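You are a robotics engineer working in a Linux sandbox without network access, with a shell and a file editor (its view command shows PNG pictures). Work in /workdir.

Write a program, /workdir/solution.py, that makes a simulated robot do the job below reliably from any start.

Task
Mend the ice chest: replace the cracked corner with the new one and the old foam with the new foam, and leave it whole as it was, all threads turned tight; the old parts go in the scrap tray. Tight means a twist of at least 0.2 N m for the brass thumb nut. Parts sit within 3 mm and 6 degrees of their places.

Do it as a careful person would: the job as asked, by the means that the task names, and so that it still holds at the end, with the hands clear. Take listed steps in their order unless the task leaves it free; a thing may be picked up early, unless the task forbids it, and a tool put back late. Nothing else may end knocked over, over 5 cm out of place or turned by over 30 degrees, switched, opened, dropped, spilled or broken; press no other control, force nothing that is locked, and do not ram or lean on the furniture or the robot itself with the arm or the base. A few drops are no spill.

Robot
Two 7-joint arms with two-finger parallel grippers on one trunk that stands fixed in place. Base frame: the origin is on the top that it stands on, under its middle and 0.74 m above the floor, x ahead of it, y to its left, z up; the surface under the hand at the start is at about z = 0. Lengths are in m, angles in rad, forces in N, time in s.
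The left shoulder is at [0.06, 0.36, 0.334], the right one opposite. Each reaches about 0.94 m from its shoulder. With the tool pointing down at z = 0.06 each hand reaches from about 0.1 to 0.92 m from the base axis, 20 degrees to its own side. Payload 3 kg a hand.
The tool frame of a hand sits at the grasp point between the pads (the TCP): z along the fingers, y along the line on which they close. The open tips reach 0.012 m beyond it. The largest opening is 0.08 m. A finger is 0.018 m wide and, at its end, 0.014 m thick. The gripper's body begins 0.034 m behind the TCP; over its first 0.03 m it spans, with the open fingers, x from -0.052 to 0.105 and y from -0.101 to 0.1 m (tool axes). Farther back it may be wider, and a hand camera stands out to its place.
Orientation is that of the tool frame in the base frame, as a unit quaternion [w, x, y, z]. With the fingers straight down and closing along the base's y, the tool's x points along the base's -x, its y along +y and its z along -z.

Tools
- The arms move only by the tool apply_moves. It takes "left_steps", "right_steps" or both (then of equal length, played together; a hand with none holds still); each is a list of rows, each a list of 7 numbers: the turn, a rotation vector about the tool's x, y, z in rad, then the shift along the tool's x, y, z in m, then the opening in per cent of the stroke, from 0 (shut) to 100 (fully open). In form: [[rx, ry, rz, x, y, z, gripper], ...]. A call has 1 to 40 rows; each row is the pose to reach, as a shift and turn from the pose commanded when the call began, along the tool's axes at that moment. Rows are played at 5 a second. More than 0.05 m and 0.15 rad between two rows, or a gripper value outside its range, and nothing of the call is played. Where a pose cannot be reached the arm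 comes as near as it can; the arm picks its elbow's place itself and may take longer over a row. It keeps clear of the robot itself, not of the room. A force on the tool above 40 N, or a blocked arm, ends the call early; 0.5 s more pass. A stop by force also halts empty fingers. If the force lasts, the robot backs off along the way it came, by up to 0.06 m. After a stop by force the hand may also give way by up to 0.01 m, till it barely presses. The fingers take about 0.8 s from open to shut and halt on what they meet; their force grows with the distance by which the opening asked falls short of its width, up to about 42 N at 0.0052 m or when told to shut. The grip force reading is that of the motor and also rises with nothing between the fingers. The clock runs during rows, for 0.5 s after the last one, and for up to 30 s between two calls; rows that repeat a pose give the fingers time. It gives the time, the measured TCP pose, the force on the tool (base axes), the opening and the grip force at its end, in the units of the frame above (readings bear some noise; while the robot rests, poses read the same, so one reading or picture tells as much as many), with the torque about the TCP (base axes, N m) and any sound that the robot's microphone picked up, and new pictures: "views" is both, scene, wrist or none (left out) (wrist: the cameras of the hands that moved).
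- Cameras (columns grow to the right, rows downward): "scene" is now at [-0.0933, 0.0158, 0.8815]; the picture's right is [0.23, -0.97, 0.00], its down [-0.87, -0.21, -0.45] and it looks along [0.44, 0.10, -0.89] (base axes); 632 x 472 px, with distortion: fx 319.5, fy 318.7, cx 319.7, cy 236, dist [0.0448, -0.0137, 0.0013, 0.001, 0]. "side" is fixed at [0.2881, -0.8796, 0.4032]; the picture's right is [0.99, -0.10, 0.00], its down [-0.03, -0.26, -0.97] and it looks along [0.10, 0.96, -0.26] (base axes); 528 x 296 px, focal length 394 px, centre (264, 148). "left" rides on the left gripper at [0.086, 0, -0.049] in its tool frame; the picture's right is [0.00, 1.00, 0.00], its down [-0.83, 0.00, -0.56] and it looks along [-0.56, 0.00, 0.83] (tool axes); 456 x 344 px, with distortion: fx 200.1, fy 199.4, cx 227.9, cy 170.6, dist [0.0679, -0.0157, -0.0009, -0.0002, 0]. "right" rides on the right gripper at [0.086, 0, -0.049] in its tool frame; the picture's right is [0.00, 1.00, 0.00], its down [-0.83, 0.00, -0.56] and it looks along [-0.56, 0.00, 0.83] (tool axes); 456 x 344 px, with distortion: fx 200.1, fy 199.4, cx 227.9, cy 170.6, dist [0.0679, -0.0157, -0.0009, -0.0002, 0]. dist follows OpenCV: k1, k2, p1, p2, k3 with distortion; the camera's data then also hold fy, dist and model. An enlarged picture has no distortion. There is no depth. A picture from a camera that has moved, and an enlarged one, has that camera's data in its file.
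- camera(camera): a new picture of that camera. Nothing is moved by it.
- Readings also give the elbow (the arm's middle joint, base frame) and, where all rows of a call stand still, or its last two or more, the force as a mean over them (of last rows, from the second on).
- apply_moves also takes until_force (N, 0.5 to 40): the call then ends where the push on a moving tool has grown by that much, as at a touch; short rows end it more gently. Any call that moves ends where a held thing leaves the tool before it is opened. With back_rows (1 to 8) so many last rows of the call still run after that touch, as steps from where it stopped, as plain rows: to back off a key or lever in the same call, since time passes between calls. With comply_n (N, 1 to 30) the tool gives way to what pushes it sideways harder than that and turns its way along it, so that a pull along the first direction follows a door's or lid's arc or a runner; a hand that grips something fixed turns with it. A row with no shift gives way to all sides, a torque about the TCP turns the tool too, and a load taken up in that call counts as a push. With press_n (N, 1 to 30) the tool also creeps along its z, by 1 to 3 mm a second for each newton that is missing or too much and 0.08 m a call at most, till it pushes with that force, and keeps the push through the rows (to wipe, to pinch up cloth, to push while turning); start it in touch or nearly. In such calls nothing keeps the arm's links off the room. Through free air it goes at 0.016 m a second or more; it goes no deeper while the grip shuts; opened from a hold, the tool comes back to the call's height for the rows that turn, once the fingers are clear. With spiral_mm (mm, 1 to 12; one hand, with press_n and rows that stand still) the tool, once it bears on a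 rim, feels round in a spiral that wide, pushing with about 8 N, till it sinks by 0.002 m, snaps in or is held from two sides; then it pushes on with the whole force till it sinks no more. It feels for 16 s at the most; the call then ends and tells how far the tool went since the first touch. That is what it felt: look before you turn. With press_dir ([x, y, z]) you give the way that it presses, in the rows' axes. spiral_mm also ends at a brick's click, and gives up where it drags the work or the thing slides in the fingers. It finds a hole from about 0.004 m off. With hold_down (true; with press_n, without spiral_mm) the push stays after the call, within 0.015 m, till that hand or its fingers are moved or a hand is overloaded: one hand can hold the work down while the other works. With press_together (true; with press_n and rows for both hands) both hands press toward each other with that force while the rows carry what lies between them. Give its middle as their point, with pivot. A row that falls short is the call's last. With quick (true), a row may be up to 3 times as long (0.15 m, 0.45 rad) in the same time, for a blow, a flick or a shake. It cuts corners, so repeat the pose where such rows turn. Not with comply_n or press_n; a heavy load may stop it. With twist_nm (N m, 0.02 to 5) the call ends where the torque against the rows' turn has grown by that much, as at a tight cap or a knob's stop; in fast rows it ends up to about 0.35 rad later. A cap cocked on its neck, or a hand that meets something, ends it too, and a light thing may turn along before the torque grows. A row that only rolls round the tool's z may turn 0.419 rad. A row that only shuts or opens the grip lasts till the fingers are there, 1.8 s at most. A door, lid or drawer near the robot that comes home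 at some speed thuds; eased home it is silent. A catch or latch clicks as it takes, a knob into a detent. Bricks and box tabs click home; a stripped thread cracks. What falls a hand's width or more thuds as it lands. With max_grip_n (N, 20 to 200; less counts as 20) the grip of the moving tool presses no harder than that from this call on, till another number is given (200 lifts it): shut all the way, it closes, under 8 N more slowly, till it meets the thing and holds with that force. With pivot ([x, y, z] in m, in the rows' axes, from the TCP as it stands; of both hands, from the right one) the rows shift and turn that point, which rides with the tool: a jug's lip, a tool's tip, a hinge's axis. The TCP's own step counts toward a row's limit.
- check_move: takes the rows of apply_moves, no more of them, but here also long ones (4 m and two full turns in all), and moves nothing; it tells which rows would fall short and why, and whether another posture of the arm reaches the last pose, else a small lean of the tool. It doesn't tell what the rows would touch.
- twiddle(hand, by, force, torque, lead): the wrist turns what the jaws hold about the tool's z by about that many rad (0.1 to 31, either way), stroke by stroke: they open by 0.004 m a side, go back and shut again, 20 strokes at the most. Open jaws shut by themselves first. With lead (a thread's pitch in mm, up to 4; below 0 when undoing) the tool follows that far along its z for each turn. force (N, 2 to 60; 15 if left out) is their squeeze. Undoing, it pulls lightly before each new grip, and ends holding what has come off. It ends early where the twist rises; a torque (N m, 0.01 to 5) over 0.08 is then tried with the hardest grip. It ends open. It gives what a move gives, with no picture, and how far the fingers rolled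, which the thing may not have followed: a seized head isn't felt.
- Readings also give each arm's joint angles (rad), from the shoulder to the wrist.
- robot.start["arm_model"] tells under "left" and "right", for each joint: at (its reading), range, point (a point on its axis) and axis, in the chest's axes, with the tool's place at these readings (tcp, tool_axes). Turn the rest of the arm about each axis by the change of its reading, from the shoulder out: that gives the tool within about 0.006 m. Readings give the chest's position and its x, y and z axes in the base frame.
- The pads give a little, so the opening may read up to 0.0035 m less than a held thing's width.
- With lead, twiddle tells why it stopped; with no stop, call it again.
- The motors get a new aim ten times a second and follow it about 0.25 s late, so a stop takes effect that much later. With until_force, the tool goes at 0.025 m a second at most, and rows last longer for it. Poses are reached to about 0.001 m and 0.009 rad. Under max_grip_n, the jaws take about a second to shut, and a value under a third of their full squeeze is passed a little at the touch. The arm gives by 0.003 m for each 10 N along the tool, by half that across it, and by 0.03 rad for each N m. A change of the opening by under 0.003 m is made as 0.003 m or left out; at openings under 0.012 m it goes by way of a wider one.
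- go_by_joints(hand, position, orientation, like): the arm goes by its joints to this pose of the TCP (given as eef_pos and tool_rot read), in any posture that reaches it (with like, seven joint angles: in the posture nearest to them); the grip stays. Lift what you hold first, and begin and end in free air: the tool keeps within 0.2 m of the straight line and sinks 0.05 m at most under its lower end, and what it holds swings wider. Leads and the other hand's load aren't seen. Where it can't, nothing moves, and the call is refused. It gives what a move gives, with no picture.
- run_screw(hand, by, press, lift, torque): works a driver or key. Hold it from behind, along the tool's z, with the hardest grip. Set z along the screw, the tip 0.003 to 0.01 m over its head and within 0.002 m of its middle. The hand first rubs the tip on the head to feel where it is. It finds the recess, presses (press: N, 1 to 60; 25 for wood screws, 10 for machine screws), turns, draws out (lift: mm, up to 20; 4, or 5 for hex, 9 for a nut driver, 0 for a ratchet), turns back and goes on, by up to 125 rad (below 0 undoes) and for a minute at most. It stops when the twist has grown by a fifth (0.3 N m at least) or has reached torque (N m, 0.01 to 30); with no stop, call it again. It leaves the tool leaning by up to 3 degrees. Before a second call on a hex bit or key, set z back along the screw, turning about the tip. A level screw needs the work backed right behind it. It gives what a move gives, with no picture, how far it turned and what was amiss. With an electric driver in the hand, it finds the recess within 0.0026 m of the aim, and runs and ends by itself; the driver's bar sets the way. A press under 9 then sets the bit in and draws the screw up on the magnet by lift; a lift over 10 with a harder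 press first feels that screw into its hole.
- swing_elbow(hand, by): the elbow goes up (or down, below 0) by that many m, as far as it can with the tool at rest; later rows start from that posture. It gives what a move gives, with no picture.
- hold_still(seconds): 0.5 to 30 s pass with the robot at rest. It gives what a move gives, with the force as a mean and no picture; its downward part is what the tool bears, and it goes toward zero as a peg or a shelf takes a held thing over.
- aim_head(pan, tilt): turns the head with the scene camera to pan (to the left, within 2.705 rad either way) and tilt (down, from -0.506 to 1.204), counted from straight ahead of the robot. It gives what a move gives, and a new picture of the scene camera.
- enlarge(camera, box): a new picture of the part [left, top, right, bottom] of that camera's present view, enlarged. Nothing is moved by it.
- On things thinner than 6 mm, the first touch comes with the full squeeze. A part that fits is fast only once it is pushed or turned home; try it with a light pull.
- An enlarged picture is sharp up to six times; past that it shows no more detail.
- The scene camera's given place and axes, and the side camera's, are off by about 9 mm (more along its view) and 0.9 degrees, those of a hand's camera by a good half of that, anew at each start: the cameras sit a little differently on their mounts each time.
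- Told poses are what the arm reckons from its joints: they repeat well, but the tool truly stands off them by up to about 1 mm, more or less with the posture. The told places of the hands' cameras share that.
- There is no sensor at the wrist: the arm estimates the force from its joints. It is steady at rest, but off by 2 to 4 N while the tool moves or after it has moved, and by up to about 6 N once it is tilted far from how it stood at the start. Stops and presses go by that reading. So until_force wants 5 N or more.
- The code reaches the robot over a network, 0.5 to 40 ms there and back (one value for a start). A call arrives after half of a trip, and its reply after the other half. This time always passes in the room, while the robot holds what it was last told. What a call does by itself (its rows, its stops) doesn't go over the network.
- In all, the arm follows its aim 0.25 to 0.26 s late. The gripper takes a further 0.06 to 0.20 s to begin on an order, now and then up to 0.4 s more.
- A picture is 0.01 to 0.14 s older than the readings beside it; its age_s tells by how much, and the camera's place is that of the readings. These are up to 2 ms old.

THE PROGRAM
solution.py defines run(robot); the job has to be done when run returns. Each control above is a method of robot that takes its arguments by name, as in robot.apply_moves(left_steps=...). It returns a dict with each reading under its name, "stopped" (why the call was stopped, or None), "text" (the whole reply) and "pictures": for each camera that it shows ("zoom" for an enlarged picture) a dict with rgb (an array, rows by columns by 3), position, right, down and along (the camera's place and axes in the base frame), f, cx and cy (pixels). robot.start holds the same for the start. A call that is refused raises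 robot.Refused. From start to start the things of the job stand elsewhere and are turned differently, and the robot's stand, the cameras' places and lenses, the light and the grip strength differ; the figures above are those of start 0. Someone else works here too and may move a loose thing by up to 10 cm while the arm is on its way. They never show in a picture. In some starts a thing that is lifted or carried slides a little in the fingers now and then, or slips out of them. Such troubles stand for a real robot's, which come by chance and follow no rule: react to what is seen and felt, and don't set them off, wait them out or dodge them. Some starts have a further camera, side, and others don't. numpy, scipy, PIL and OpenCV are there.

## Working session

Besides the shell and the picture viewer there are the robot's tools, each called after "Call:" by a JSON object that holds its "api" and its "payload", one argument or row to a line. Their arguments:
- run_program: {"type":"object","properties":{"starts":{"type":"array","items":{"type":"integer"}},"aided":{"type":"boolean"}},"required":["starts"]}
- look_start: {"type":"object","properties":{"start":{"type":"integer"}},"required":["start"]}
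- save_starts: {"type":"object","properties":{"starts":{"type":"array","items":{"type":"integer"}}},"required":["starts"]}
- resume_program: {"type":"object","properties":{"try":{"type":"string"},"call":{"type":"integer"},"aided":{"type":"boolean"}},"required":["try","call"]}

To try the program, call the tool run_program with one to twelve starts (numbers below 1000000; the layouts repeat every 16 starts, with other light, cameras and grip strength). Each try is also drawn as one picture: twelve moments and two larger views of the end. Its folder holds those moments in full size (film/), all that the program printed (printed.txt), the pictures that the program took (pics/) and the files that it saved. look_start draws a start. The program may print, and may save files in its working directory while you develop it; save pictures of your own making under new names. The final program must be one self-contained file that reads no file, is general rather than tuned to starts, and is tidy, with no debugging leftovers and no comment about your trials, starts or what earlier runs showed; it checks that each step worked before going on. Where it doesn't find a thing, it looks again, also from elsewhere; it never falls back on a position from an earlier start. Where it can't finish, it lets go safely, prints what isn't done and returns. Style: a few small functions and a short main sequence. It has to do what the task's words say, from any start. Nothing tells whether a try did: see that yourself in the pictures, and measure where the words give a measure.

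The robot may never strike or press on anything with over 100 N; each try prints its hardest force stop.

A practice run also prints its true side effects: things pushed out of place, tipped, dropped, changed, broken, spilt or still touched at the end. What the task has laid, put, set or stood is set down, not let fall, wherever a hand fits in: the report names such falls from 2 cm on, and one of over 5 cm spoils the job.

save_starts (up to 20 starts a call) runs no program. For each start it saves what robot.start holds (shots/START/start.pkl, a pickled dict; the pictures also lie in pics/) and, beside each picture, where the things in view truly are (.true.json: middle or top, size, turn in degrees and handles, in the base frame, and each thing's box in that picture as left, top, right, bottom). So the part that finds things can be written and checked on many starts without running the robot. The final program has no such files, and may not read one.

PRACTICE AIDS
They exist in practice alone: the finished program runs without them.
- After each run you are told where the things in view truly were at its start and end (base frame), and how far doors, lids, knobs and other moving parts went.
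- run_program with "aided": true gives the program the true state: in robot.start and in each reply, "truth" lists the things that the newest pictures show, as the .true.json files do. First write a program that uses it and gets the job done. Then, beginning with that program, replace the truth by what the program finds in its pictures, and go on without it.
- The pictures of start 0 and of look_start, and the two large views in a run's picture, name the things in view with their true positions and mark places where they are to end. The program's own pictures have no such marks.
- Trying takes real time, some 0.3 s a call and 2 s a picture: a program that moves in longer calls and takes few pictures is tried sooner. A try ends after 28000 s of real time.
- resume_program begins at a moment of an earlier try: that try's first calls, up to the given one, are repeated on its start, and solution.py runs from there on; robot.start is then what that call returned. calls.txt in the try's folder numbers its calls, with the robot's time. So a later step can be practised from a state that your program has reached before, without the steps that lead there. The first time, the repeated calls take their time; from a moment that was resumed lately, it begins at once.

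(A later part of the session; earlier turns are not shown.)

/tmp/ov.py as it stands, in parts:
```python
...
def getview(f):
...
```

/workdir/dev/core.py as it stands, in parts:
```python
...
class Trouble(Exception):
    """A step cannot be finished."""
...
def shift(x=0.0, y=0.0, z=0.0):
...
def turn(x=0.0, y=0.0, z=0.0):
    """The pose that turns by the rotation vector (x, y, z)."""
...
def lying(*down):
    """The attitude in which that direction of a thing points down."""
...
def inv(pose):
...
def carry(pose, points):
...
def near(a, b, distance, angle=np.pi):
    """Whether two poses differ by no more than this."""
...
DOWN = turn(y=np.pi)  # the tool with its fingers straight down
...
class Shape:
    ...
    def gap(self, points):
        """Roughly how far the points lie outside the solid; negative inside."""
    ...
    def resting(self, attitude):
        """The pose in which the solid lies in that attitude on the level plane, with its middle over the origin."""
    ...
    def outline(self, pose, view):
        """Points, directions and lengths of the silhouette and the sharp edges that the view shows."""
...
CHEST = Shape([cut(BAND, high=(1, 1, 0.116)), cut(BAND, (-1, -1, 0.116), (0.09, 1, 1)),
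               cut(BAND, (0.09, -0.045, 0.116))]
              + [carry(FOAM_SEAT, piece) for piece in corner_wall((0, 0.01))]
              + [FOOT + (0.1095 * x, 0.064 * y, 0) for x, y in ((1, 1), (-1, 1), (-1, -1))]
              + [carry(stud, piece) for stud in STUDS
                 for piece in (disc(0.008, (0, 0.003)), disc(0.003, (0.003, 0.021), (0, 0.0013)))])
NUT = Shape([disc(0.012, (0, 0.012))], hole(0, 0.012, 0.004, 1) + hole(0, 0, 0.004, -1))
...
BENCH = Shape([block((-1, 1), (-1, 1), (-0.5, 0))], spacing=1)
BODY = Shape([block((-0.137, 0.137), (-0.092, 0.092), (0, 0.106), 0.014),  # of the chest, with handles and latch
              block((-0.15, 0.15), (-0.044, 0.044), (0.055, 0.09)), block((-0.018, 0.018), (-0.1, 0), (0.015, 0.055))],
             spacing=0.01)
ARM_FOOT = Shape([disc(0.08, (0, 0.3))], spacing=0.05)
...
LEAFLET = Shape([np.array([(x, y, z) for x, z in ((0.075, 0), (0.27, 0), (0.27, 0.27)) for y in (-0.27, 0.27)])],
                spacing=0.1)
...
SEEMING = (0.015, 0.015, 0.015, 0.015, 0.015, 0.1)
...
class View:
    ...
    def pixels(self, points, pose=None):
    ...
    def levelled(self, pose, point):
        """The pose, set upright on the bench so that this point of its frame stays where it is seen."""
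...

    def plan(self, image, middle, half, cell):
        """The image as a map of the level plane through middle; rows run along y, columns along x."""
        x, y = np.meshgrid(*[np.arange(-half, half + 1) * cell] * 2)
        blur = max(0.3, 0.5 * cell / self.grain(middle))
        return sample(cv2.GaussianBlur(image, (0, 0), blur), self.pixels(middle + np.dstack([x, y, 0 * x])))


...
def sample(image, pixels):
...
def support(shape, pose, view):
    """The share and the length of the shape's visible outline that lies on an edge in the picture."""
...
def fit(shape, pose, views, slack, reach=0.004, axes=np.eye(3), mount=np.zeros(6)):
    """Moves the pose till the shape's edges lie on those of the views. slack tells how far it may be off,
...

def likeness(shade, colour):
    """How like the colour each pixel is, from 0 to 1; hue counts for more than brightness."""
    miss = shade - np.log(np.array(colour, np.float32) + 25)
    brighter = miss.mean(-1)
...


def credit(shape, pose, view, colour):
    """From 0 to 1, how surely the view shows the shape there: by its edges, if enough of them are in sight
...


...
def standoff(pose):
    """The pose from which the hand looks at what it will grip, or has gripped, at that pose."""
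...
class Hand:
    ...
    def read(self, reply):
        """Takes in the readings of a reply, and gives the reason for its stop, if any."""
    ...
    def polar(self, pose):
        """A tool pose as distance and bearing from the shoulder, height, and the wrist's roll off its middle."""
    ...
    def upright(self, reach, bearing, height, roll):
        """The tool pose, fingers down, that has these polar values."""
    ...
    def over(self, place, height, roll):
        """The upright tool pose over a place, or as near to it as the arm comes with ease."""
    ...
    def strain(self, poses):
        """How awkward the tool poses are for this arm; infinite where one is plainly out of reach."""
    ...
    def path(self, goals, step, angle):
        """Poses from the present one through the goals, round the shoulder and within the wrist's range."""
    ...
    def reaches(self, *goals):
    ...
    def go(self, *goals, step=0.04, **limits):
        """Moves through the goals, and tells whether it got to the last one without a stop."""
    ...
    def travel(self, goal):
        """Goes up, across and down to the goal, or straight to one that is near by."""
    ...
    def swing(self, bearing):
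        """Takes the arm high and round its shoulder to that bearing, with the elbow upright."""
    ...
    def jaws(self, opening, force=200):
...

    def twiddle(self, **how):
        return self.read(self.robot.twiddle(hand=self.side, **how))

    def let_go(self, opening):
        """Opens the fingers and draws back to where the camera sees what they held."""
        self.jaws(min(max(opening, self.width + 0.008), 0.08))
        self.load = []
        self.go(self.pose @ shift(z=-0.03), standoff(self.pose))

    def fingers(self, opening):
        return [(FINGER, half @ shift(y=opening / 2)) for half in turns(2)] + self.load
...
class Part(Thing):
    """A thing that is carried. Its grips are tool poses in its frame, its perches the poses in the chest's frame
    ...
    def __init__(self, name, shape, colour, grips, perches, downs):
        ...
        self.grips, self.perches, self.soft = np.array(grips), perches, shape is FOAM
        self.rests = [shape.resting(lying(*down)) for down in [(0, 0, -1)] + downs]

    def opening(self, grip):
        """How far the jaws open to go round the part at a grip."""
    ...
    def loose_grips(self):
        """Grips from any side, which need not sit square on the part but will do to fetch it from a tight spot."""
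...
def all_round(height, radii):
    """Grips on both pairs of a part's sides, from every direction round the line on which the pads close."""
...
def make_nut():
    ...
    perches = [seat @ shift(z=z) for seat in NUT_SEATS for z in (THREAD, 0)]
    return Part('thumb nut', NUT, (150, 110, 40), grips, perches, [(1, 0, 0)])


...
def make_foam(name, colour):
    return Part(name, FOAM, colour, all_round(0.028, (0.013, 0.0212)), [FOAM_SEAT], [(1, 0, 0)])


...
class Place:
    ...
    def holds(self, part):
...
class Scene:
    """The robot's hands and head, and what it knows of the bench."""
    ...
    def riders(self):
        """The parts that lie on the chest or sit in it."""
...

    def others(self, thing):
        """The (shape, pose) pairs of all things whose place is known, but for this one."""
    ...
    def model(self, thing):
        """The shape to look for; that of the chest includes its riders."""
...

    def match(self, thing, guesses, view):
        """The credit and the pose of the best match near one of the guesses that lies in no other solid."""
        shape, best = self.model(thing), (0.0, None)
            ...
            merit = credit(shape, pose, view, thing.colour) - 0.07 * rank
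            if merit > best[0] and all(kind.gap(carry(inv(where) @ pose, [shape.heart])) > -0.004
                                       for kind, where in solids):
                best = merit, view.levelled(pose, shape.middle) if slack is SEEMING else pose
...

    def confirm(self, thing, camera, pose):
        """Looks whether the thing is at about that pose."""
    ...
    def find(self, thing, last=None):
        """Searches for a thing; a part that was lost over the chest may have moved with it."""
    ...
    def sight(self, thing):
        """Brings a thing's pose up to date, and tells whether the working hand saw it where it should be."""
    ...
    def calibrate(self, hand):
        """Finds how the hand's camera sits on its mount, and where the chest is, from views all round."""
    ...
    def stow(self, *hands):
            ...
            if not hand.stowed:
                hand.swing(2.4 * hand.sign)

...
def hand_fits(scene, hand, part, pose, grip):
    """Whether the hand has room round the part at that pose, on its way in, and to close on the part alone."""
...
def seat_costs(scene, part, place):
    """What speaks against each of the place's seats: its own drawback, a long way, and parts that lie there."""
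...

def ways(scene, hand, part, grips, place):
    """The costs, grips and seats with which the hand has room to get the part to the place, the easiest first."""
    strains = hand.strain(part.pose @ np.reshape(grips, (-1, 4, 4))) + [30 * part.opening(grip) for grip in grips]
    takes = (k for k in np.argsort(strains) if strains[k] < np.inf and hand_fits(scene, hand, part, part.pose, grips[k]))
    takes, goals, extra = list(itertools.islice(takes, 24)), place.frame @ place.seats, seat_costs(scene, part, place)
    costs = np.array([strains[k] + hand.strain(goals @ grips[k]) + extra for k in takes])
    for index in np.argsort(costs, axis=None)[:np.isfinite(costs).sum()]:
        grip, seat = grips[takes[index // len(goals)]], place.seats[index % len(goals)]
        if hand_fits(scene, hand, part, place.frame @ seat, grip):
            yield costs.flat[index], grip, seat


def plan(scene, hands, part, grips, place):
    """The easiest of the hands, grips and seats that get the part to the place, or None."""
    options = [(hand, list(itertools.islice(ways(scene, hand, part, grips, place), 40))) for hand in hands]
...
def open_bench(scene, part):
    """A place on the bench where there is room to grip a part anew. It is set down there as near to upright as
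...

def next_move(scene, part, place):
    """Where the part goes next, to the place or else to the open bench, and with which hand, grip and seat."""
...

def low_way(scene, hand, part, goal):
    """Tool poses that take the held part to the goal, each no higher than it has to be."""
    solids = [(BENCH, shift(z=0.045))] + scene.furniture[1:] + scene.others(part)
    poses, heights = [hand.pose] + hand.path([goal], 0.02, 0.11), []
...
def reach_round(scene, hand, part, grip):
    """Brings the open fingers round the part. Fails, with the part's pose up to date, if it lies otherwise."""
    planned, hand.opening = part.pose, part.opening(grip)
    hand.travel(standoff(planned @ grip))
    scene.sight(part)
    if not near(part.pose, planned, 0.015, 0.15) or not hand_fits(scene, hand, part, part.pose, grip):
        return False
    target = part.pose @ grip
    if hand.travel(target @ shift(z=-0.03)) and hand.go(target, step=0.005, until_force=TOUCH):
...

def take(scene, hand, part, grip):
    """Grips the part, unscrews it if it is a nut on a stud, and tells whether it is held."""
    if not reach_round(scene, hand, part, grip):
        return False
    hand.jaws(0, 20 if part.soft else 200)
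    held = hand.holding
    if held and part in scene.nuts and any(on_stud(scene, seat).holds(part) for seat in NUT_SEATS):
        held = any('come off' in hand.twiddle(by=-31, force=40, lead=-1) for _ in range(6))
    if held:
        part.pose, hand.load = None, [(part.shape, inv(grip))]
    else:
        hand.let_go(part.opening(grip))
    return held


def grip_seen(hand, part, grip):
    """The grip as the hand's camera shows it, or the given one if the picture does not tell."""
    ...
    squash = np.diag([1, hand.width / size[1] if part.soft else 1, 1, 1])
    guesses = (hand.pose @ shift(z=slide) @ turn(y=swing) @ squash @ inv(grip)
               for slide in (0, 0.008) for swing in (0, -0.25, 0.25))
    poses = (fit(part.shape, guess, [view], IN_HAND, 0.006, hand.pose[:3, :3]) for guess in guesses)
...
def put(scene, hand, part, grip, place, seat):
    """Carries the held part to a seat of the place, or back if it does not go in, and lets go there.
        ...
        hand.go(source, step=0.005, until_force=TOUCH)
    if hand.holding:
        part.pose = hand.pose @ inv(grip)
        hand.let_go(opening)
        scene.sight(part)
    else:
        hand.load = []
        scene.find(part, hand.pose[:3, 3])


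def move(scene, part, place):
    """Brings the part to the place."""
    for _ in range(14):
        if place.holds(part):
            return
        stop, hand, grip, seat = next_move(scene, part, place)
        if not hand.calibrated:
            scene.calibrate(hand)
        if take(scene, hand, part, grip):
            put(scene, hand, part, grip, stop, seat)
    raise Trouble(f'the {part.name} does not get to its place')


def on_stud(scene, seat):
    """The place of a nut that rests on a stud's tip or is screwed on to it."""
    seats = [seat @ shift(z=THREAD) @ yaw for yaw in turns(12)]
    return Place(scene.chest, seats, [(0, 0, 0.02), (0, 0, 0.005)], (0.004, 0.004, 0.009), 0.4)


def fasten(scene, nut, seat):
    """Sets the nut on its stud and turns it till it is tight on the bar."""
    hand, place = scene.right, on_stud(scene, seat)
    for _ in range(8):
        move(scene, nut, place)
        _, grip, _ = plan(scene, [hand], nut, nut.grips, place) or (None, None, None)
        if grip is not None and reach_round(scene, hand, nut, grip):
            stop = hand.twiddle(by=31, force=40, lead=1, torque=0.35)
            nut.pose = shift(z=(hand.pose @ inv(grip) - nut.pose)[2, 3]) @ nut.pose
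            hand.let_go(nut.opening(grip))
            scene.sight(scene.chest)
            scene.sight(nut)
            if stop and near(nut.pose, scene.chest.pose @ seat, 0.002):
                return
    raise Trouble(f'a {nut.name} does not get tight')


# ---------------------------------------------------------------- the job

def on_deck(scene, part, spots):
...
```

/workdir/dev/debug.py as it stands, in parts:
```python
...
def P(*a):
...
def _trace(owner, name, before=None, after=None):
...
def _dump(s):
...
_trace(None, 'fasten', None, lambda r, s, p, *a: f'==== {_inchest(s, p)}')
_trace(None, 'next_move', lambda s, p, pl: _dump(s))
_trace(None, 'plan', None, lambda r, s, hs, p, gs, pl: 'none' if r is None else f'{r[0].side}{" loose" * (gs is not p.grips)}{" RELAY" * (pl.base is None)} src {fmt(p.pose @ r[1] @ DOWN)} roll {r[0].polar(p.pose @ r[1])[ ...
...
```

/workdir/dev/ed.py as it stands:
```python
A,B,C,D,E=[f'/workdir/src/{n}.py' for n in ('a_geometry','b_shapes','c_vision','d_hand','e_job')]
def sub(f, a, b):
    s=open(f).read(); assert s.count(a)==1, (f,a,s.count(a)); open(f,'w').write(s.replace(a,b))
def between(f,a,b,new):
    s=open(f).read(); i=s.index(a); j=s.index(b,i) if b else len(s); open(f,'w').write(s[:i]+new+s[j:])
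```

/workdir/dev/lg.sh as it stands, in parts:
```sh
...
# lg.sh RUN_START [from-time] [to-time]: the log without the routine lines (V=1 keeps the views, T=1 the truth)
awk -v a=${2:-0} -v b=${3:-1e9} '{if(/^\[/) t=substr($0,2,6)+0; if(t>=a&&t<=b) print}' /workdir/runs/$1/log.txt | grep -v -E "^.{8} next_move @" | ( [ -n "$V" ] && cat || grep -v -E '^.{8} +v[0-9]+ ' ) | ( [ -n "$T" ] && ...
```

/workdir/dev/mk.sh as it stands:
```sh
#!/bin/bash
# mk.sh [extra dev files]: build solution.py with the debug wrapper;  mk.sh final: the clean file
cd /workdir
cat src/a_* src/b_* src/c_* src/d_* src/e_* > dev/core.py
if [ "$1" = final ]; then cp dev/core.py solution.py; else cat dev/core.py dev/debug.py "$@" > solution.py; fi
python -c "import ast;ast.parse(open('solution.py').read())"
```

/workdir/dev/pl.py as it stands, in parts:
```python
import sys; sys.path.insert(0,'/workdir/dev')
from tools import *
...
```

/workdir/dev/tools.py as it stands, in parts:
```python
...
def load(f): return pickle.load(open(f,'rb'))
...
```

```bash
cd /workdir && cat > /tmp/tints.py <<'EOF'
import sys,glob,re; sys.path.insert(0,'/tmp')
from ov import *
cols={'CORNER':[(165,145,100),(205,195,180)],'FOAM':[(110,80,45),(220,190,105)]}
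for run in sorted(glob.glob('/workdir/runs/013_*')):
    out={}
    for f in sorted(glob.glob(run+'/v*.pkl')):
        d=load(f)
        if d['shape'] not in cols: continue
        v,d=getview(f); sh=getattr(core,d['shape'])
        share,length=support(sh,d['fit'],v)
        if share<0.75 or length<0.8*sh.size.sum(): continue
        pts=carry(d['fit'],0.85*sh.outline(d['fit'],v)[0]+0.15*sh.middle)
        px=sample(v.shade,v.pixels(pts)[None])
        t=[likeness(px,c).mean() for c in cols[d['shape']]]
        k=cols[d['shape']].index(tuple(d['colour']))
        out.setdefault((d['shape'],k),[]).append(f"{f[-7:-4]}:{t[k]:.2f}/{t[1-k]:.2f}")
    print(run[-3:])
    for k in sorted(out): print('  ',k,' '.join(out[k][:9]))
EOF
cd dev && OMP_NUM_THREADS=1 python /tmp/tints.py
```

```text
176
   ('CORNER', 0) 030:0.76/0.02 031:0.51/0.01 035:0.51/0.00 036:0.47/0.00
   ('CORNER', 1) 017:0.86/0.08 045:0.52/0.34 046:0.27/0.42 048:0.54/0.35
   ('FOAM', 0) 037:0.58/0.05 038:0.44/0.02 040:0.49/0.06
   ('FOAM', 1) 015:0.56/0.53 041:0.43/0.57 042:0.25/0.67 044:0.47/0.50
177
   ('CORNER', 0) 050:0.66/0.10 051:0.24/0.01 053:0.53/0.03
   ('CORNER', 1) 018:0.79/0.02 066:0.75/0.01 067:0.79/0.01 068:0.75/0.02 070:0.81/0.02
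   ('FOAM', 0) 054:0.61/0.05 055:0.20/0.00 057:0.52/0.05
   ('FOAM', 1) 016:0.62/0.36 060:0.29/0.69 061:0.23/0.75 063:0.60/0.54
178
   ('CORNER', 0) 031:0.68/0.13 034:0.57/0.10 042:0.60/0.11 065:0.03/0.88 072:0.10/0.05 090:0.03/0.91 094:0.03/0.90 134:0.28/0.23 205:0.09/0.03
   ('CORNER', 1) 018:0.24/0.47
   ('FOAM', 1) 017:0.34/0.54
179
   ('CORNER', 0) 038:0.81/0.05 039:0.39/0.01 043:0.55/0.01
   ('CORNER', 1) 017:0.17/0.66 018:0.63/0.18 060:0.68/0.22 071:0.66/0.22 072:0.69/0.21 073:0.33/0.39 074:0.28/0.34 076:0.52/0.30
   ('FOAM', 0) 044:0.71/0.11 045:0.48/0.02 047:0.53/0.08
   ('FOAM', 1) 016:0.48/0.35 050:0.59/0.23 051:0.56/0.18 055:0.47/0.36 056:0.55/0.42 057:0.56/0.50 059:0.74/0.26
180
   ('CORNER', 0) 031:0.53/0.17 034:0.52/0.13 037:0.52/0.16 040:0.49/0.12 043:0.49/0.13 046:0.47/0.13 049:0.57/0.16 050:0.57/0.03 051:0.58/0.03
   ('CORNER', 1) 018:0.19/0.58
   ('FOAM', 1) 017:0.57/0.42
181
   ('CORNER', 0) 037:0.59/0.09 038:0.40/0.04 042:0.56/0.04
   ('CORNER', 1) 020:0.14/0.74 021:0.67/0.05 051:0.62/0.05 052:0.45/0.07 053:0.72/0.05 054:0.59/0.06 056:0.85/0.05
   ('FOAM', 0) 043:0.69/0.07 044:0.39/0.01 046:0.61/0.09
   ('FOAM', 1) 019:0.45/0.59 047:0.38/0.67 048:0.26/0.68 050:0.64/0.44
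182
   ('CORNER', 0) 038:0.68/0.03 048:0.59/0.06 049:0.65/0.03 053:0.34/0.00
   ('CORNER', 1) 018:0.22/0.62 019:0.72/0.11 071:0.45/0.27 072:0.26/0.29 073:0.29/0.27 075:0.64/0.24
   ('FOAM', 0) 060:0.61/0.05 061:0.48/0.02 063:0.52/0.05
   ('FOAM', 1) 017:0.55/0.47 066:0.48/0.53 067:0.50/0.55 068:0.31/0.63 070:0.56/0.42
183
   ('CORNER', 0) 036:0.22/0.72 037:0.19/0.74 038:0.26/0.25 040:0.19/0.55
   ('CORNER', 1) 017:0.15/0.67
   ('FOAM', 0) 044:0.10/0.20 075:0.63/0.45 104:0.64/0.44 118:0.39/0.84 125:0.40/0.80 129:0.61/0.54 175:0.48/0.66 185:0.43/0.73
   ('FOAM', 1) 016:0.66/0.39
184
   ('CORNER', 0) 040:0.59/0.02 041:0.37/0.00 045:0.38/0.00
   ('CORNER', 1) 019:0.22/0.58 020:0.88/0.04 056:0.59/0.31 057:0.58/0.32 059:0.49/0.08 062:0.63/0.23 064:0.68/0.08
   ('FOAM', 0) 046:0.43/0.05 047:0.47/0.02 049:0.37/0.03
   ('FOAM', 1) 018:0.51/0.39 050:0.39/0.39 051:0.32/0.50 053:0.58/0.21
185
   ('CORNER', 1) 014:0.20/0.55
   ('FOAM', 1) 013:0.45/0.39
186
   ('CORNER', 1) 018:0.73/0.14
   ('FOAM', 1) 016:0.53/0.52
187
   ('CORNER', 0) 042:0.57/0.23 043:0.28/0.04 047:0.49/0.07
   ('CORNER', 1) 016:0.32/0.51 017:0.70/0.03 058:0.67/0.03 059:0.38/0.06 061:0.76/0.05
   ('FOAM', 0) 048:0.72/0.09 049:0.35/0.02 051:0.50/0.07
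   ('FOAM', 1) 015:0.49/0.36 052:0.51/0.52 053:0.25/0.63 055:0.58/0.41
```

```bash
cd /workdir && cat > /tmp/nutcol.py <<'EOF'
import sys,glob,re; sys.path.insert(0,'/tmp')
from ov import *
rows={}
for run in sorted(glob.glob('/workdir/runs/01[013]_*')):
    for f in sorted(glob.glob(run+'/v*.pkl')):
        d=load(f)
        if d['shape'] not in ('NUT','BAR','CORNER','FOAM') or 'colour' not in d: continue
        try: v,d=getview(f)
        except Exception as e: continue
        sh=getattr(core,d['shape'])
        share,length=support(sh,d['fit'],v)
        if share<0.8 or length<0.9*sh.size.sum(): continue
        pts=carry(d['fit'],0.85*sh.outline(d['fit'],v)[0]+0.15*sh.middle)
        px=sample(v.shade,v.pixels(pts)[None])[0]
        rows.setdefault((d['shape'],tuple(d['colour'])),[]).append((f[14:],px,likeness(px,d['colour']).mean(),d['fit']))
import pickle; pickle.dump(rows,open('/tmp/cols.pkl','wb'))
for k,r in rows.items():
    t=np.array([x[2] for x in r]); print(k,len(r),np.quantile(t,[0,0.02,0.05,0.1,0.5]).round(2))
    for x in sorted(r,key=lambda x:x[2])[:8]: print('    ',x[0],round(x[2],2),(np.exp(np.median(x[1],0))-25).round(), x[3][:3,3].round(2))
EOF
cd dev && OMP_NUM_THREADS=1 python /tmp/nutcol.py; python /tmp/ov.py 3 013_start177/v029 013_start187/v024 013_start187/v079 013_start182/v033 013_start182/v031 013_start176/v022
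```

```text
('FOAM', (220, 190, 105)) 67 [0.21 0.24 0.25 0.31 0.5 ]
     011_start161/v033.pkl 0.21 [107.  78.  37.] [0.42 0.17 0.04]
     013_start177/v061.pkl 0.23 [99. 80. 43.] [ 0.22 -0.    0.16]
     013_start176/v042.pkl 0.25 [113.  88.  42.] [0.33 0.11 0.16]
     013_start187/v053.pkl 0.25 [99. 82. 46.] [0.34 0.06 0.16]
     013_start181/v048.pkl 0.26 [103.  84.  46.] [0.26 0.09 0.16]
     013_start177/v060.pkl 0.29 [105.  82.  40.] [0.42 0.17 0.  ]
     013_start182/v068.pkl 0.31 [131.  98.  48.] [0.35 0.05 0.16]
     013_start184/v051.pkl 0.32 [168. 122.  59.] [0.15 0.04 0.16]
('CORNER', (205, 195, 180)) 90 [0.05 0.15 0.21 0.24 0.56]
     011_start161/v131.pkl 0.05 [118.  97.  71.] [ 0.43 -0.18  0.02]
     013_start181/v020.pkl 0.14 [174. 151. 114.] [0.26 0.09 0.15]
     013_start183/v017.pkl 0.15 [160. 136.  97.] [0.23 0.12 0.16]
     011_start173/v007.pkl 0.17 [120. 100.  73.] [0.36 0.01 0.15]
     013_start180/v018.pkl 0.19 [163. 141. 109.] [0.21 0.13 0.16]
     013_start184/v019.pkl 0.22 [227. 206. 158.] [0.15 0.03 0.16]
     011_start160/v007.pkl 0.23 [179. 160. 122.] [0.33 0.12 0.15]
     011_start173/v044.pkl 0.23 [72. 65. 56.] [ 0.24 -0.23  0.03]
('NUT', (150, 110, 40)) 336 [0.01 0.08 0.1  0.14 0.37]
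     013_start177/v035.pkl 0.01 [176. 161.  93.] [0.28 0.04 0.16]
     013_start177/v034.pkl 0.05 [203. 180.  97.] [0.28 0.04 0.16]
     013_start177/v029.pkl 0.05 [205. 183.  99.] [0.28 0.04 0.16]
     013_start187/v024.pkl 0.07 [208. 183.  90.] [0.31 0.12 0.16]
     013_start187/v027.pkl 0.08 [43. 29.  7.] [0.31 0.17 0.18]
     013_start187/v076.pkl 0.08 [232. 218. 122.] [0.3  0.12 0.16]
     013_start187/v030.pkl 0.08 [228. 215. 122.] [0.39 0.11 0.16]
     013_start187/v079.pkl 0.08 [238. 230. 136.] [0.3  0.12 0.16]
('BAR', (170, 160, 150)) 84 [0.15 0.25 0.3  0.36 0.65]
     011_start173/v018.pkl 0.15 [66. 56. 45.] [0.32 0.16 0.18]
     013_start182/v035.pkl 0.22 [88. 75. 63.] [0.29 0.21 0.18]
     011_start162/v017.pkl 0.27 [61. 56. 47.] [0.28 0.14 0.18]
     013_start177/v047.pkl 0.28 [75. 67. 61.] [0.2  0.17 0.18]
     013_start181/v034.pkl 0.3 [71. 64. 60.] [0.39 0.21 0.18]
     013_start184/v066.pkl 0.31 [125. 103.  89.] [0.19 0.07 0.19]
     010_start161/v020.pkl 0.32 [86. 75. 65.] [0.19 0.16 0.18]
     013_start179/v035.pkl 0.34 [77. 68. 58.] [0.3  0.2  0.18]
('CORNER', (165, 145, 100)) 62 [0.03 0.03 0.03 0.19 0.51]
     013_start178/v219.pkl 0.03 [204. 195. 187.] [ 0.33 -0.19  0.04]
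     013_start178/v090.pkl 0.03 [205. 197. 188.] [ 0.33 -0.19  0.04]
     013_start178/v223.pkl 0.03 [200. 191. 183.] [ 0.33 -0.19  0.04]
     013_start178/v094.pkl 0.03 [199. 191. 182.] [ 0.33 -0.19  0.04]
     013_start178/v065.pkl 0.03 [179. 171. 162.] [ 0.33 -0.19  0.04]
     013_start183/v037.pkl 0.19 [157. 145. 129.] [ 0.14 -0.08  0.03]
     013_start183/v040.pkl 0.19 [137. 124. 108.] [ 0.46 -0.16  0.03]
     013_start183/v036.pkl 0.22 [170. 158. 142.] [ 0.14 -0.08  0.03]
('FOAM', (110, 80, 45)) 42 [0.2  0.31 0.35 0.37 0.52]
     013_start177/v055.pkl 0.2 [41. 26. 12.] [ 0.45 -0.27  0.05]
     011_start168/v028.pkl 0.34 [51. 34. 17.] [ 0.46 -0.27  0.04]
     013_start187/v049.pkl 0.35 [57. 40. 23.] [ 0.46 -0.27  0.04]
     010_start161/v029.pkl 0.35 [51. 31. 17.] [ 0.45 -0.28  0.04]
     013_start184/v049.pkl 0.37 [97. 61. 33.] [ 0.46 -0.27  0.  ]
     011_start161/v029.pkl 0.37 [54. 34. 17.] [ 0.44 -0.28  0.04]
     011_start173/v028.pkl 0.38 [54. 33. 16.] [ 0.45 -0.27  0.04]
     013_start183/v118.pkl 0.39 [221. 184. 102.] [ 0.29 -0.02 -0.  ]
```

View /tmp/a.png

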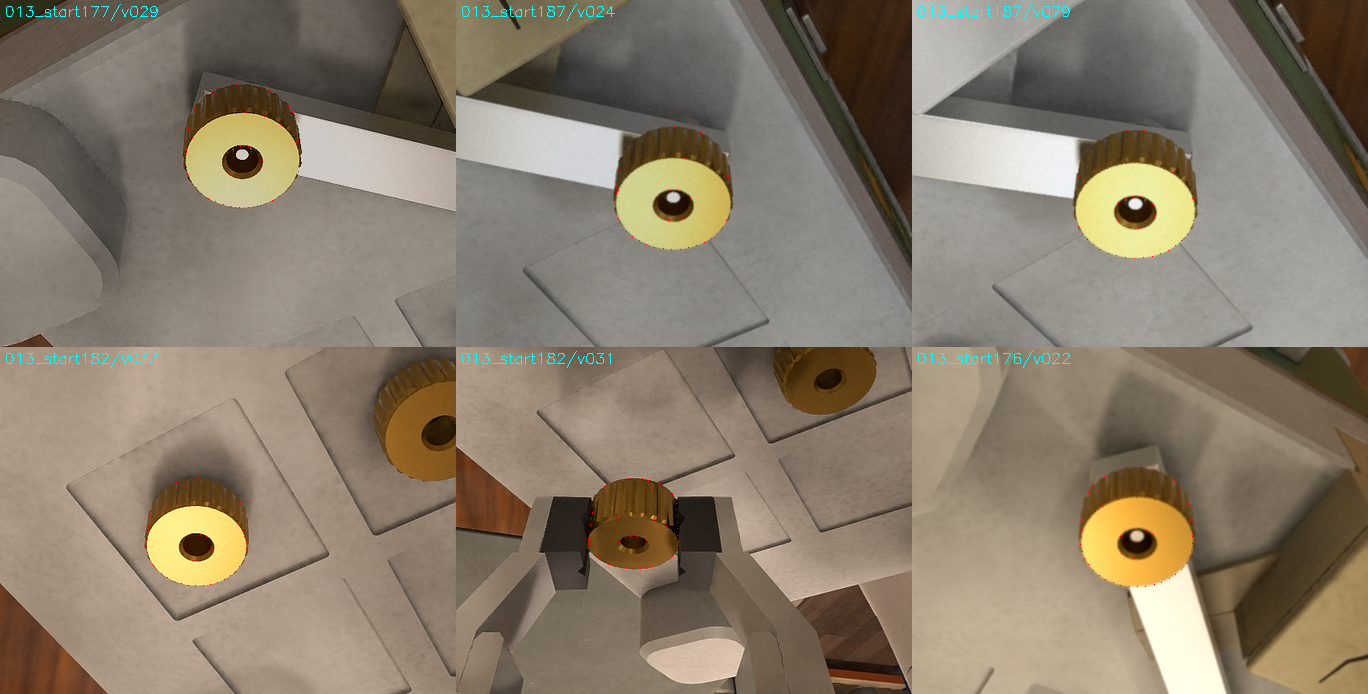

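```bash
cd /workdir && rm -rf /tmp/src_v3 && cp -r src /tmp/src_v3 && cat > /tmp/e1.py <<'EOF'
import sys; sys.path.insert(0,'/workdir/dev')
from ed import *
# colours: several per thing
between(C,'def likeness(','def credit(','''def likeness(shade, colours):
    """How like one of the colours each pixel is, from 0 to 1; hue counts for more than brightness."""
    miss = shade[..., None, :] - np.log(np.array(colours, np.float32).reshape(-1, 3) + 25)
    brighter = miss.mean(-1)
    return np.exp(-((miss - brighter[..., None]) ** 2).sum(-1) / 0.14 ** 2 - (brighter / 0.6) ** 2).max(-1)


''')
sub(E,"Part('thumb nut', NUT, (150, 110, 40), grips","Part('thumb nut', NUT, [(150, 110, 40), (225, 205, 110)], grips")
sub(E,"all_round(0.028, (0.013, 0.0212))","all_round(0.028, (0.013, 0.0235))")
# twins
sub(E,'''"""The credit and the pose of the best match near one of the guesses that lies in no other solid."""''','''"""The credit and the pose of the best match near one of the guesses that lies in no other solid, and
        is not the thing's twin."""''')
sub(E,'''            if merit > best[0] and all(kind.gap(carry(inv(where) @ pose, [shape.heart])) > -0.004
                                       for kind, where in solids):''','''            gaps = (kind.gap(carry(inv(where) @ pose, [shape.heart])) - 0.013 * (kind is shape) for kind, where in solids)
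            if merit > best[0] and min(gaps) > -0.004:''')
EOF
python /tmp/e1.py && cat > dev/x_stow.py <<'EOF'

def dev_run(robot):
    scene = Scene(robot); hand = scene.right
    for bearing in (2.4, 2.6, 2.8, 2.88):
        scene.left.swing(bearing)
        P('stow', bearing, scene.left.polar(scene.left.pose), robot.hold_still(seconds=0.5)['left_joint angles'])
        hand.travel(hand.over((0.33, 0.15, 0), 0.3, 0))
        for place in ((0.232, 0.302), (0.21, 0.30), (0.19, 0.24)):
            for z in (0.25, 0.3):
                row = ''
                for roll in np.linspace(-2.7, 2.7, 10):
                    reach, b, _, _ = hand.polar(shift(*place, 0) @ DOWN)
                    row += '.#'[not hand.reaches(hand.upright(0.62, b - 0.15, z, roll), hand.upright(reach, b, z, roll))]
                P('STOW', bearing, place, z, row)
    robot.camera(camera='scene')
EOF
dev/mk.sh dev/x_stow.py
```

```text
(no output)
```

Call:
{"api": "run_program", "payload": {
  "starts": [186],
  "aided": true
}}

```text
start 186: the program ran to its end; ended at 31 s after 263 calls; force stops 0; side effects: none; picture: runs/014_start186/film.png
truly, at the start (base frame, m): ice chest middle [0.293, 0.342, 0.089], turned -94.0 degrees; new corner middle [0.312, 0.055, 0.016], turned 76.0 degrees; new foam middle [0.445, 0.149, 0.028], turned -32.0 degrees; clamp bar middle [0.261, 0.269, 0.16], turned -49.0 degrees; brass thumb nut middle [0.232, 0.303, 0.17], turned -94.0 degrees; brass thumb nut middle [0.29, 0.236, 0.17], turned -94.0 degrees; cracked corner middle [0.238, 0.249, 0.152], turned -94.0 degrees; corner scrap top [0.458, -0.105, 0.004], turned -90.0 degrees; chest leaflet middle [0.64, -0.083, 0.133], turned -92.0 degrees; scrap tray middle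 [0.458, -0.105, 0.015], turned -90.0 degrees
truly, at the end (base frame, m): ice chest middle [0.293, 0.342, 0.089], turned -94.0 degrees; new corner middle [0.312, 0.055, 0.016], turned 76.0 degrees; new foam middle [0.445, 0.149, 0.028], turned -32.0 degrees; clamp bar middle [0.261, 0.269, 0.16], turned -49.0 degrees; brass thumb nut middle [0.232, 0.303, 0.17], turned -94.0 degrees; brass thumb nut middle [0.29, 0.236, 0.17], turned -94.0 degrees; cracked corner middle [0.238, 0.249, 0.152], turned -94.0 degrees; corner scrap top [0.458, -0.105, 0.004], turned -90.0 degrees; scrap tray middle [0.458, -0.105, 0.015], turned -90.0 degrees; chest leaflet middle [0.64, -0.083, 0.133], turned -92.0 degrees
```

```bash
cd /workdir && grep -i "stow\|REFUS\|Trace" runs/014_start186/log.txt | cut -c1-200; grep check runs/014_start186/log.txt | sed -n '1,2p;20,21p' | cut -c1-200; ls runs/014_start186/pics | tail -3
```

```text
[   8.9] stow 2.4 [0.5202 2.4011 0.4499 0.0004] [-2.306, -0.136, -0.089, 1.922, -0.012, 1.356, -0.775]
[  13.4] STOW 2.4 (0.232, 0.302) 0.25 #.##...##.
[  13.4] STOW 2.4 (0.232, 0.302) 0.3 #.##...##.
[  13.4] STOW 2.4 (0.21, 0.3) 0.25 ####...##.
[  13.4] STOW 2.4 (0.21, 0.3) 0.3 ####...###
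[  13.4] STOW 2.4 (0.19, 0.24) 0.25 ..#.......
[  13.4] STOW 2.4 (0.19, 0.24) 0.3 ..........
[  17.9] stow 2.6 [ 0.5201  2.5995  0.4501 -0.0008] [-2.37, -0.138, -0.215, 1.92, -0.031, 1.358, -0.761]
[  18.8] STOW 2.6 (0.232, 0.302) 0.25 #.##...##.
[  18.8] STOW 2.6 (0.232, 0.302) 0.3 #.##...##.
[  18.8] STOW 2.6 (0.21, 0.3) 0.25 ####..####
[  18.8] STOW 2.6 (0.21, 0.3) 0.3 ####...###
[  18.8] STOW 2.6 (0.19, 0.24) 0.25 ..#.......
[  18.8] STOW 2.6 (0.19, 0.24) 0.3 ..........
[  24.4] stow 2.8 [0.52   2.7984 0.4496 0.0042] [-2.552, -0.138, -0.23, 1.922, -0.033, 1.356, -0.754]
[  25.3] STOW 2.8 (0.232, 0.302) 0.25 #..#......
[  25.3] STOW 2.8 (0.232, 0.302) 0.3 #..#....#.
[  25.3] STOW 2.8 (0.21, 0.3) 0.25 ####...##.
[  25.3] STOW 2.8 (0.21, 0.3) 0.3 #.##...###
[  25.3] STOW 2.8 (0.19, 0.24) 0.25 #.........
[  25.3] STOW 2.8 (0.19, 0.24) 0.3 ..........
[  29.9] stow 2.88 [0.5202 2.8795 0.45   0.0003] [-2.442, -0.147, -0.407, 1.92, -0.063, 1.358, -0.738]
[  30.8] STOW 2.88 (0.232, 0.302) 0.25 #.##....#.
[  30.8] STOW 2.88 (0.232, 0.302) 0.3 #.##...##.
[  30.8] STOW 2.88 (0.21, 0.3) 0.25 ####...##.
[  30.8] STOW 2.88 (0.21, 0.3) 0.3 #.##...###
[  30.8] STOW 2.88 (0.19, 0.24) 0.25 #.........
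[  30.8] STOW 2.88 (0.19, 0.24) 0.3 ..........
[  13.4]    check right hand would fall short: row 6 (row 6: the arm would meet the other arm; short by 0.019 m and 0.017 rad; no clear posture reaches the last pose from here; it does wit
[  13.4]    check right hand would fall short: row 4 (row 4: the arm would meet the other arm; short by 0.017 m and 0.017 rad; no clear posture reaches the last pose from here; it does wit
[  13.4]    check right hand would fall short: row 3 (row 3: the arm would meet the other arm; short by 0.027 m and 0.035 rad; no clear posture reaches the last pose from here; it does wit
[  13.4]    check right hand would fall short: row 4 (row 4: the arm would meet the other arm; short by 0.032 m and 0.035 rad; no clear posture reaches the last pose from here; it does wit
001_scene.png
268_scene.json
268_scene.png
```

```bash
cd /workdir && cat > /tmp/e2.py <<'EOF'
import sys; sys.path.insert(0,'/workdir/dev')
from ed import *
sub(E,'''            gaps = (kind.gap(carry(inv(where) @ pose, [shape.heart])) - 0.013 * (kind is shape) for kind, where in solids)
            if merit > best[0] and min(gaps) > -0.004:''','''            if merit > best[0] and all(kind.gap(carry(inv(at) @ pose, [shape.heart])) > (0.009 if kind is shape else -0.004)
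                                       for kind, at in solids):''')
between(E,'    def match(','    def confirm(','''    def vacant(self, thing, pose):
        """Whether the thing can be at that pose: neither in another solid, nor about where its twin is."""
        limits = {thing.shape: 0.009, **dict.fromkeys((CHEST, BODY, BENCH, ARM_FOOT, LEAFLET), -0.004)}
        return all(shape.gap(carry(inv(where) @ pose, [thing.shape.heart])) > limits[shape]
                   for shape, where in self.furniture + self.others(thing) if shape in limits)

    def match(self, thing, guesses, view):
        """The credit and the pose of the best match near one of the guesses."""
        shape, best = self.model(thing), (0.0, None)
        for guess, (rank, slack) in itertools.product(guesses, enumerate(thing.slacks)):
            pose = fit(shape, guess, [view], slack, max(0.006, shape.size.max() / 25))
            merit = credit(shape, pose, view, thing.colour) - 0.07 * rank
            if merit > best[0] and self.vacant(thing, pose):
                best = merit, view.levelled(pose, shape.middle) if slack is SEEMING else pose
        return best

''')
sub(E,'''    def others(self, thing):''','''    def seated(self, part):
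        """Whether the part sits where the chest holds it."""
        return any(near(part.pose, self.chest.pose @ perch, 0.006) for perch in part.perches)

    def others(self, thing):''')
sub(E,"hand.swing(2.4 * hand.sign)","hand.swing(2.8 * hand.sign)")
sub(E,"""        self.rests = [shape.resting(lying(*down)) for down in [(0, 0, -1)] + downs]
""","""        self.rests = [shape.resting(lying(*down)) for down in [(0, 0, -1)] + downs]
        self.fallen = False  # it got to where it lies by a fall
""")
between(D,'    def twiddle(','    def let_go(','''    def twiddle(self, **how):
        """Turns a nut and gives the reason for the stop, if any. Unless the nut has come off, the hand ends open
        and rolled as it began."""
        start, stop = self.pose, self.read(self.robot.twiddle(hand=self.side, force=40, **how))
        self.opening = 0 if 'come off' in stop else max(self.width, 0.036)
        if self.opening:
            self.go(shift(*(self.pose - start)[:3, 3]) @ start)
        return stop

''')
between(E,'def ways(','def plan(','''def ways(scene, hand, part, grips, place):
    """The costs, grips and seats with which the hand has room to get the part to the place, the easiest first."""
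    strains = hand.strain(part.pose @ np.reshape(grips, (-1, 4, 4))) + [30 * part.opening(grip) for grip in grips]
    takes = np.argsort(strains)[:np.isfinite(strains).sum()]
    takes = list(itertools.islice((k for k in takes if hand_fits(scene, hand, part, part.pose, grips[k])), 24))
    goals, extra = place.frame @ place.seats, seat_costs(scene, part, place)
    costs = np.array([strains[k] + hand.strain(goals @ grips[k]) + extra for k in takes])
    for index in np.argsort(costs, axis=None)[:np.isfinite(costs).sum()]:
        grip, seat = grips[takes[index // len(goals)]], place.seats[index % len(goals)]
        if hand_fits(scene, hand, part, place.frame @ seat, grip):
            yield costs.flat[index], grip, seat


''')
between(E,'def next_move(','def low_way(','''def way_to(scene, part, place):
    """The hand, grip and seat that get the part to the place, or None. A loose grip will do for a part that lies
    free and a place that is roomy."""
    hands, roomy = (scene.right, scene.left), place.slop.min() >= 0.01
    way = plan(scene, hands, part, part.grips, place)
    if way is None and roomy and not scene.seated(part):
        way = plan(scene, hands, part, part.loose_grips(), place)
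    return way and (place, *way)


''')
sub(E,"solids = [(BENCH, shift(z=0.045))] + scene.furniture[1:] + scene.others(part)","solids = [(BENCH, shift(z=0.045))] + scene.furniture[3:] + scene.others(part)")
sub(E,'''    hand.travel(standoff(planned @ grip))
    scene.sight(part)
''','''    hand.travel(standoff(planned @ grip))
    if part in scene.riders():
        scene.sight(scene.chest)
    scene.sight(part)
''')
between(E,'def take(','def grip_seen(','''def take(scene, hand, part, grip):
    """Grips the part, unscrews it if it is a nut on a stud, and tells whether it is held."""
    if not reach_round(scene, hand, part, grip):
        return False
    hand.jaws(0, 20 if part.soft else 200)
    if hand.holding and part in scene.nuts and scene.seated(part):
        any(hand.twiddle(by=-31, lead=-1) for _ in range(6))
    if hand.holding:
        part.pose, hand.load = None, [(part.shape, inv(grip))]
    else:
        hand.let_go(part.opening(grip))
    return hand.holding


''')
sub(E,'''    guesses = (hand.pose @ shift(z=slide) @ turn(y=swing) @ squash @ inv(grip)
               for slide in (0, 0.008) for swing in (0, -0.25, 0.25))''','''    guesses = (hand.pose @ shift(z=slide) @ turn(y=swing) @ squash @ inv(grip)
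               for swing in (0, -0.25, 0.25) for slide in (0, 0.007, 0.014, 0.021))''')
sub(E,'''    if hand.holding:
        part.pose = hand.pose @ inv(grip)
        hand.let_go(opening)
        scene.sight(part)
    else:
        hand.load = []
        scene.find(part, hand.pose[:3, 3])
''','''    part.fallen = not hand.holding
    if part.fallen:
        hand.load = []
        scene.find(part, hand.pose[:3, 3])
    else:
        part.pose = hand.pose @ inv(grip)
        hand.let_go(opening)
        scene.sight(part)
''')
between(E,'def move(','def on_stud(','''def move(scene, part, place):
    """Brings the part to the place, by way of the open bench if need be. One that fell there is set down anew."""
    for _ in range(14):
        there = place.holds(part)
        way = None if there and not part.fallen else way_to(scene, part, place)
        if there and not way:
            return
        way = way or way_to(scene, part, open_bench(scene, part))
        if not way:
            raise Trouble(f'no hand gets at the {part.name}')
        stop, hand, grip, seat = way
        if not hand.calibrated:
            scene.calibrate(hand)
        if take(scene, hand, part, grip):
            put(scene, hand, part, grip, stop, seat)
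    raise Trouble(f'the {part.name} does not get to its place')


''')
between(E,'def fasten(','# ---------------------------------------------------------------- the job','''def fasten(scene, nut, seat):
    """Sets the nut on its stud and turns it till it is tight on the bar; where the fingers slip first, a little
    less twist is asked for."""
    hand, place = scene.right, on_stud(scene, seat)
    for torque in (0.35, 0.35, 0.35, 0.32, 0.29, 0.27, 0.25, 0.25):
        move(scene, nut, place)
        way = plan(scene, [hand], nut, nut.grips, place)
        if way and reach_round(scene, hand, nut, grip := way[1]):
            stop = hand.twiddle(by=31, lead=1, torque=torque)
            nut.pose = shift(z=(hand.pose @ inv(grip) - nut.pose)[2, 3]) @ nut.pose
            hand.let_go(nut.opening(grip))
            scene.sight(scene.chest)
            scene.sight(nut)
            if 'torque asked' in stop and near(nut.pose, scene.chest.pose @ seat, 0.002):
                return
    raise Trouble(f'a {nut.name} does not get tight')


''')
D_='/workdir/dev/debug.py'
sub(D_,"_trace(None, 'next_move', lambda s, p, pl: _dump(s))","_trace(None, 'way_to', lambda s, p, pl: _dump(s))")
EOF
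python /tmp/e2.py; sed -i 's/next_move @/way_to @/' dev/lg.sh; grep -n next_move dev/*.py dev/*.sh | grep -v core.py; python --version; grep -h "twiddle" runs/01*/log.txt | sed -E 's/.*twiddle (-?[0-9]+) ([^0-9[-]*).*/\1 \2/' | sort | uniq -c
```

```text
dev/pl.py:34:        try: stop,h,g,seat=next_move(sc,part,place)
Python 3.13.15
      1 -1 None 
      1 -1 it turns too hard, or the strokes slip, at about 
     66 -31 None 
     34 -31 it has come off its thread and is still held 
      1 -31 it turns too hard, or the strokes slip, at about 
      5 -31 the jaws are shut, and hold nothing 
      6 2 None 
      6 2 the twist at the wrist rose to the torque asked for 
     49 31 None 
     23 31 the twist at the wrist rose to the torque asked for 
      1 [ 131.1]    #49 twiddle {'stopped': None, 'right_eef_pos': [0.3443, 0.1802, 0.1804], 'right_wrist_force': [1.5, -1.0, 0.4], 'right_torque': [0.04, 0.2, 0.05], 'right_grip_width': 0.0381, 'fingers rolled': -15.551, 'strokes': 7} 
      1 [ 134.6]    #50 twiddle {'stopped': None, 'right_eef_pos': [0.267, 0.1744, 0.1806], 'right_wrist_force': [-0.8, 0.6, -0.6], 'right_torque': [-0.03, -0.1, 0.01], 'right_grip_width': 0.0379, 'fingers rolled': -15.9, 'strokes': 7} 
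      1 [ 135.0]    #50 twiddle {'stopped': None, 'right_eef_pos': [0.1901, 0.0574, 0.18], 'right_wrist_force': [-0.9, -0.8, -0.2], 'right_torque': [0.14, 0.04, -0.01], 'right_grip_width': 0.0381, 'fingers rolled': -15.027, 'strokes': 7} 
      1 [ 136.9]    #52 twiddle {'stopped': None, 'right_eef_pos': [0.3237, 0.0406, 0.1811], 'right_wrist_force': [0.0, -0.4, 0.4], 'right_torque': [0.2, -0.01, -0.15], 'right_grip_width': 0.0379, 'fingers rolled': -15.9, 'strokes': 7} 
      1 [ 196.1]    #51 twiddle {'stopped': None, 'right_eef_pos': [0.2672, 0.1729, 0.1822], 'right_wrist_force': [-0.4, 0.9, -0.2], 'right_torque': [-0.01, -0.33, 0.06], 'right_grip_width': 0.0379, 'fingers rolled': -12.392, 'strokes': 5} 
      1 [ 205.0]    #50 twiddle {'stopped': None, 'right_eef_pos': [0.3441, 0.1801, 0.1821], 'right_wrist_force': [1.5, -1.6, 0.4], 'right_torque': [0.03, 0.18, -0.06], 'right_grip_width': 0.0381, 'fingers rolled': -15.708, 'strokes': 6} 
      1 [ 210.8]    #51 twiddle {'stopped': None, 'right_eef_pos': [0.1899, 0.0578, 0.1821], 'right_wrist_force': [-1.6, -0.8, 0.2], 'right_torque': [0.21, -0.01, 0.01], 'right_grip_width': 0.0381, 'fingers rolled': -15.708, 'strokes': 6} 
      1 [ 211.2]    #53 twiddle {'stopped': None, 'right_eef_pos': [0.3222, 0.0387, 0.1836], 'right_wrist_force': [0.6, -0.4, 0.0], 'right_torque': [0.15, -0.02, -0.01], 'right_grip_width': 0.0379, 'fingers rolled': -15.708, 'strokes': 6} 
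      1 [ 249.7]    #51 twiddle {'stopped': 'it has come off its thread and is still held', 'right_eef_pos': [0.345, 0.1787, 0.1889], 'right_wrist_force': [0.6, -2.3, -0.4], 'right_torque': [0.13, 0.16, -0.17], 'right_grip_width': 0.024, 'fingers rolled': -9.425, 'strokes': 4} 01, -0.0, 0.3342]
      1 [ 254.6]    #52 twiddle {'stopped': 'it has come off its thread and is still held', 'right_eef_pos': [0.2671, 0.1728, 0.1887], 'right_wrist_force': [-1.9, -0.3, -1.4], 'right_torque': [0.14, -0.2, 0.06], 'right_grip_width': 0.0239, 'fingers rolled': -12.566, 'strokes': 5} -0.0002, 0.3339]
      1 [ 255.6]    #54 twiddle {'stopped': 'it has come off its thread and is still held', 'right_eef_pos': [0.3222, 0.0391, 0.1893], 'right_wrist_force': [0.6, -1.2, -0.2], 'right_torque': [0.32, 0.13, -0.27], 'right_grip_width': 0.024, 'fingers rolled': -9.076, 'strokes': 4} , 0.0001, 0.3341]
      1 [ 256.5]    #52 twiddle {'stopped': 'it has come off its thread and is still held', 'right_eef_pos': [0.1896, 0.0578, 0.1881], 'right_wrist_force': [-1.5, 0.4, -1.9], 'right_torque': [0.23, -0.04, 0.01], 'right_grip_width': 0.0241, 'fingers rolled': -9.425, 'strokes': 4} 001, 0.0, 0.3339]
      1 [ 344.2]    #70 twiddle {'stopped': None, 'right_eef_pos': [0.4003, 0.1126, 0.181], 'right_wrist_force': [0.6, -1.9, -0.7], 'right_torque': [0.16, 0.16, -0.01], 'right_grip_width': 0.0378, 'fingers rolled': -15.9, 'strokes': 7} 
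      1 [ 348.4]    #71 twiddle {'stopped': None, 'right_eef_pos': [0.3122, 0.0958, 0.1789], 'right_wrist_force': [0.0, 0.7, -0.4], 'right_torque': [-0.05, -0.02, 0.04], 'right_grip_width': 0.0381, 'fingers rolled': -15.725, 'strokes': 7} 
      1 [ 351.2]    #70 twiddle {'stopped': None, 'right_eef_pos': [0.2742, 0.035, 0.1799], 'right_wrist_force': [-0.5, 0.8, 0.2], 'right_torque': [-0.02, 0.05, -0.06], 'right_grip_width': 0.0381, 'fingers rolled': -14.853, 'strokes': 7} 
      1 [ 418.6]    #71 twiddle {'stopped': None, 'right_eef_pos': [0.3993, 0.112, 0.1834], 'right_wrist_force': [0.8, -1.4, 1.1], 'right_torque': [0.15, 0.16, -0.17], 'right_grip_width': 0.0378, 'fingers rolled': -15.708, 'strokes': 6} 
      1 [ 422.8]    #72 twiddle {'stopped': None, 'right_eef_pos': [0.3118, 0.0943, 0.1814], 'right_wrist_force': [-0.3, 1.1, 0.5], 'right_torque': [-0.05, -0.09, 0.01], 'right_grip_width': 0.0379, 'fingers rolled': -15.708, 'strokes': 6} 
      1 [ 428.0]    #71 twiddle {'stopped': None, 'right_eef_pos': [0.2742, 0.0352, 0.1825], 'right_wrist_force': [-1.7, -0.4, -0.8], 'right_torque': [0.17, -0.15, -0.09], 'right_grip_width': 0.0381, 'fingers rolled': -15.533, 'strokes': 6} 
      1 [ 449.7]    #72 twiddle {'stopped': 'it has come off its thread and is still held', 'right_eef_pos': [0.3992, 0.1108, 0.1897], 'right_wrist_force': [0.2, -2.1, 0.2], 'right_torque': [0.19, 0.01, -0.19], 'right_grip_width': 0.0237, 'fingers rolled': -6.283, 'strokes': 3} 01, -0.0, 0.3342]
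      1 [ 467.6]    #73 twiddle {'stopped': 'it has come off its thread and is still held', 'right_eef_pos': [0.3114, 0.0948, 0.1878], 'right_wrist_force': [-0.5, 1.2, -1.6], 'right_torque': [-0.08, -0.18, 0.0], 'right_grip_width': 0.0239, 'fingers rolled': -9.425, 'strokes': 4}  -0.0002, 0.3339]
      1 [ 474.1]    #72 twiddle {'stopped': 'it has come off its thread and is still held', 'right_eef_pos': [0.2738, 0.0348, 0.1882], 'right_wrist_force': [-1.1, -0.8, -2.0], 'right_torque': [0.22, 0.01, 0.04], 'right_grip_width': 0.0241, 'fingers rolled': -9.425, 'strokes': 4} 001, 0.0, 0.3339]
```

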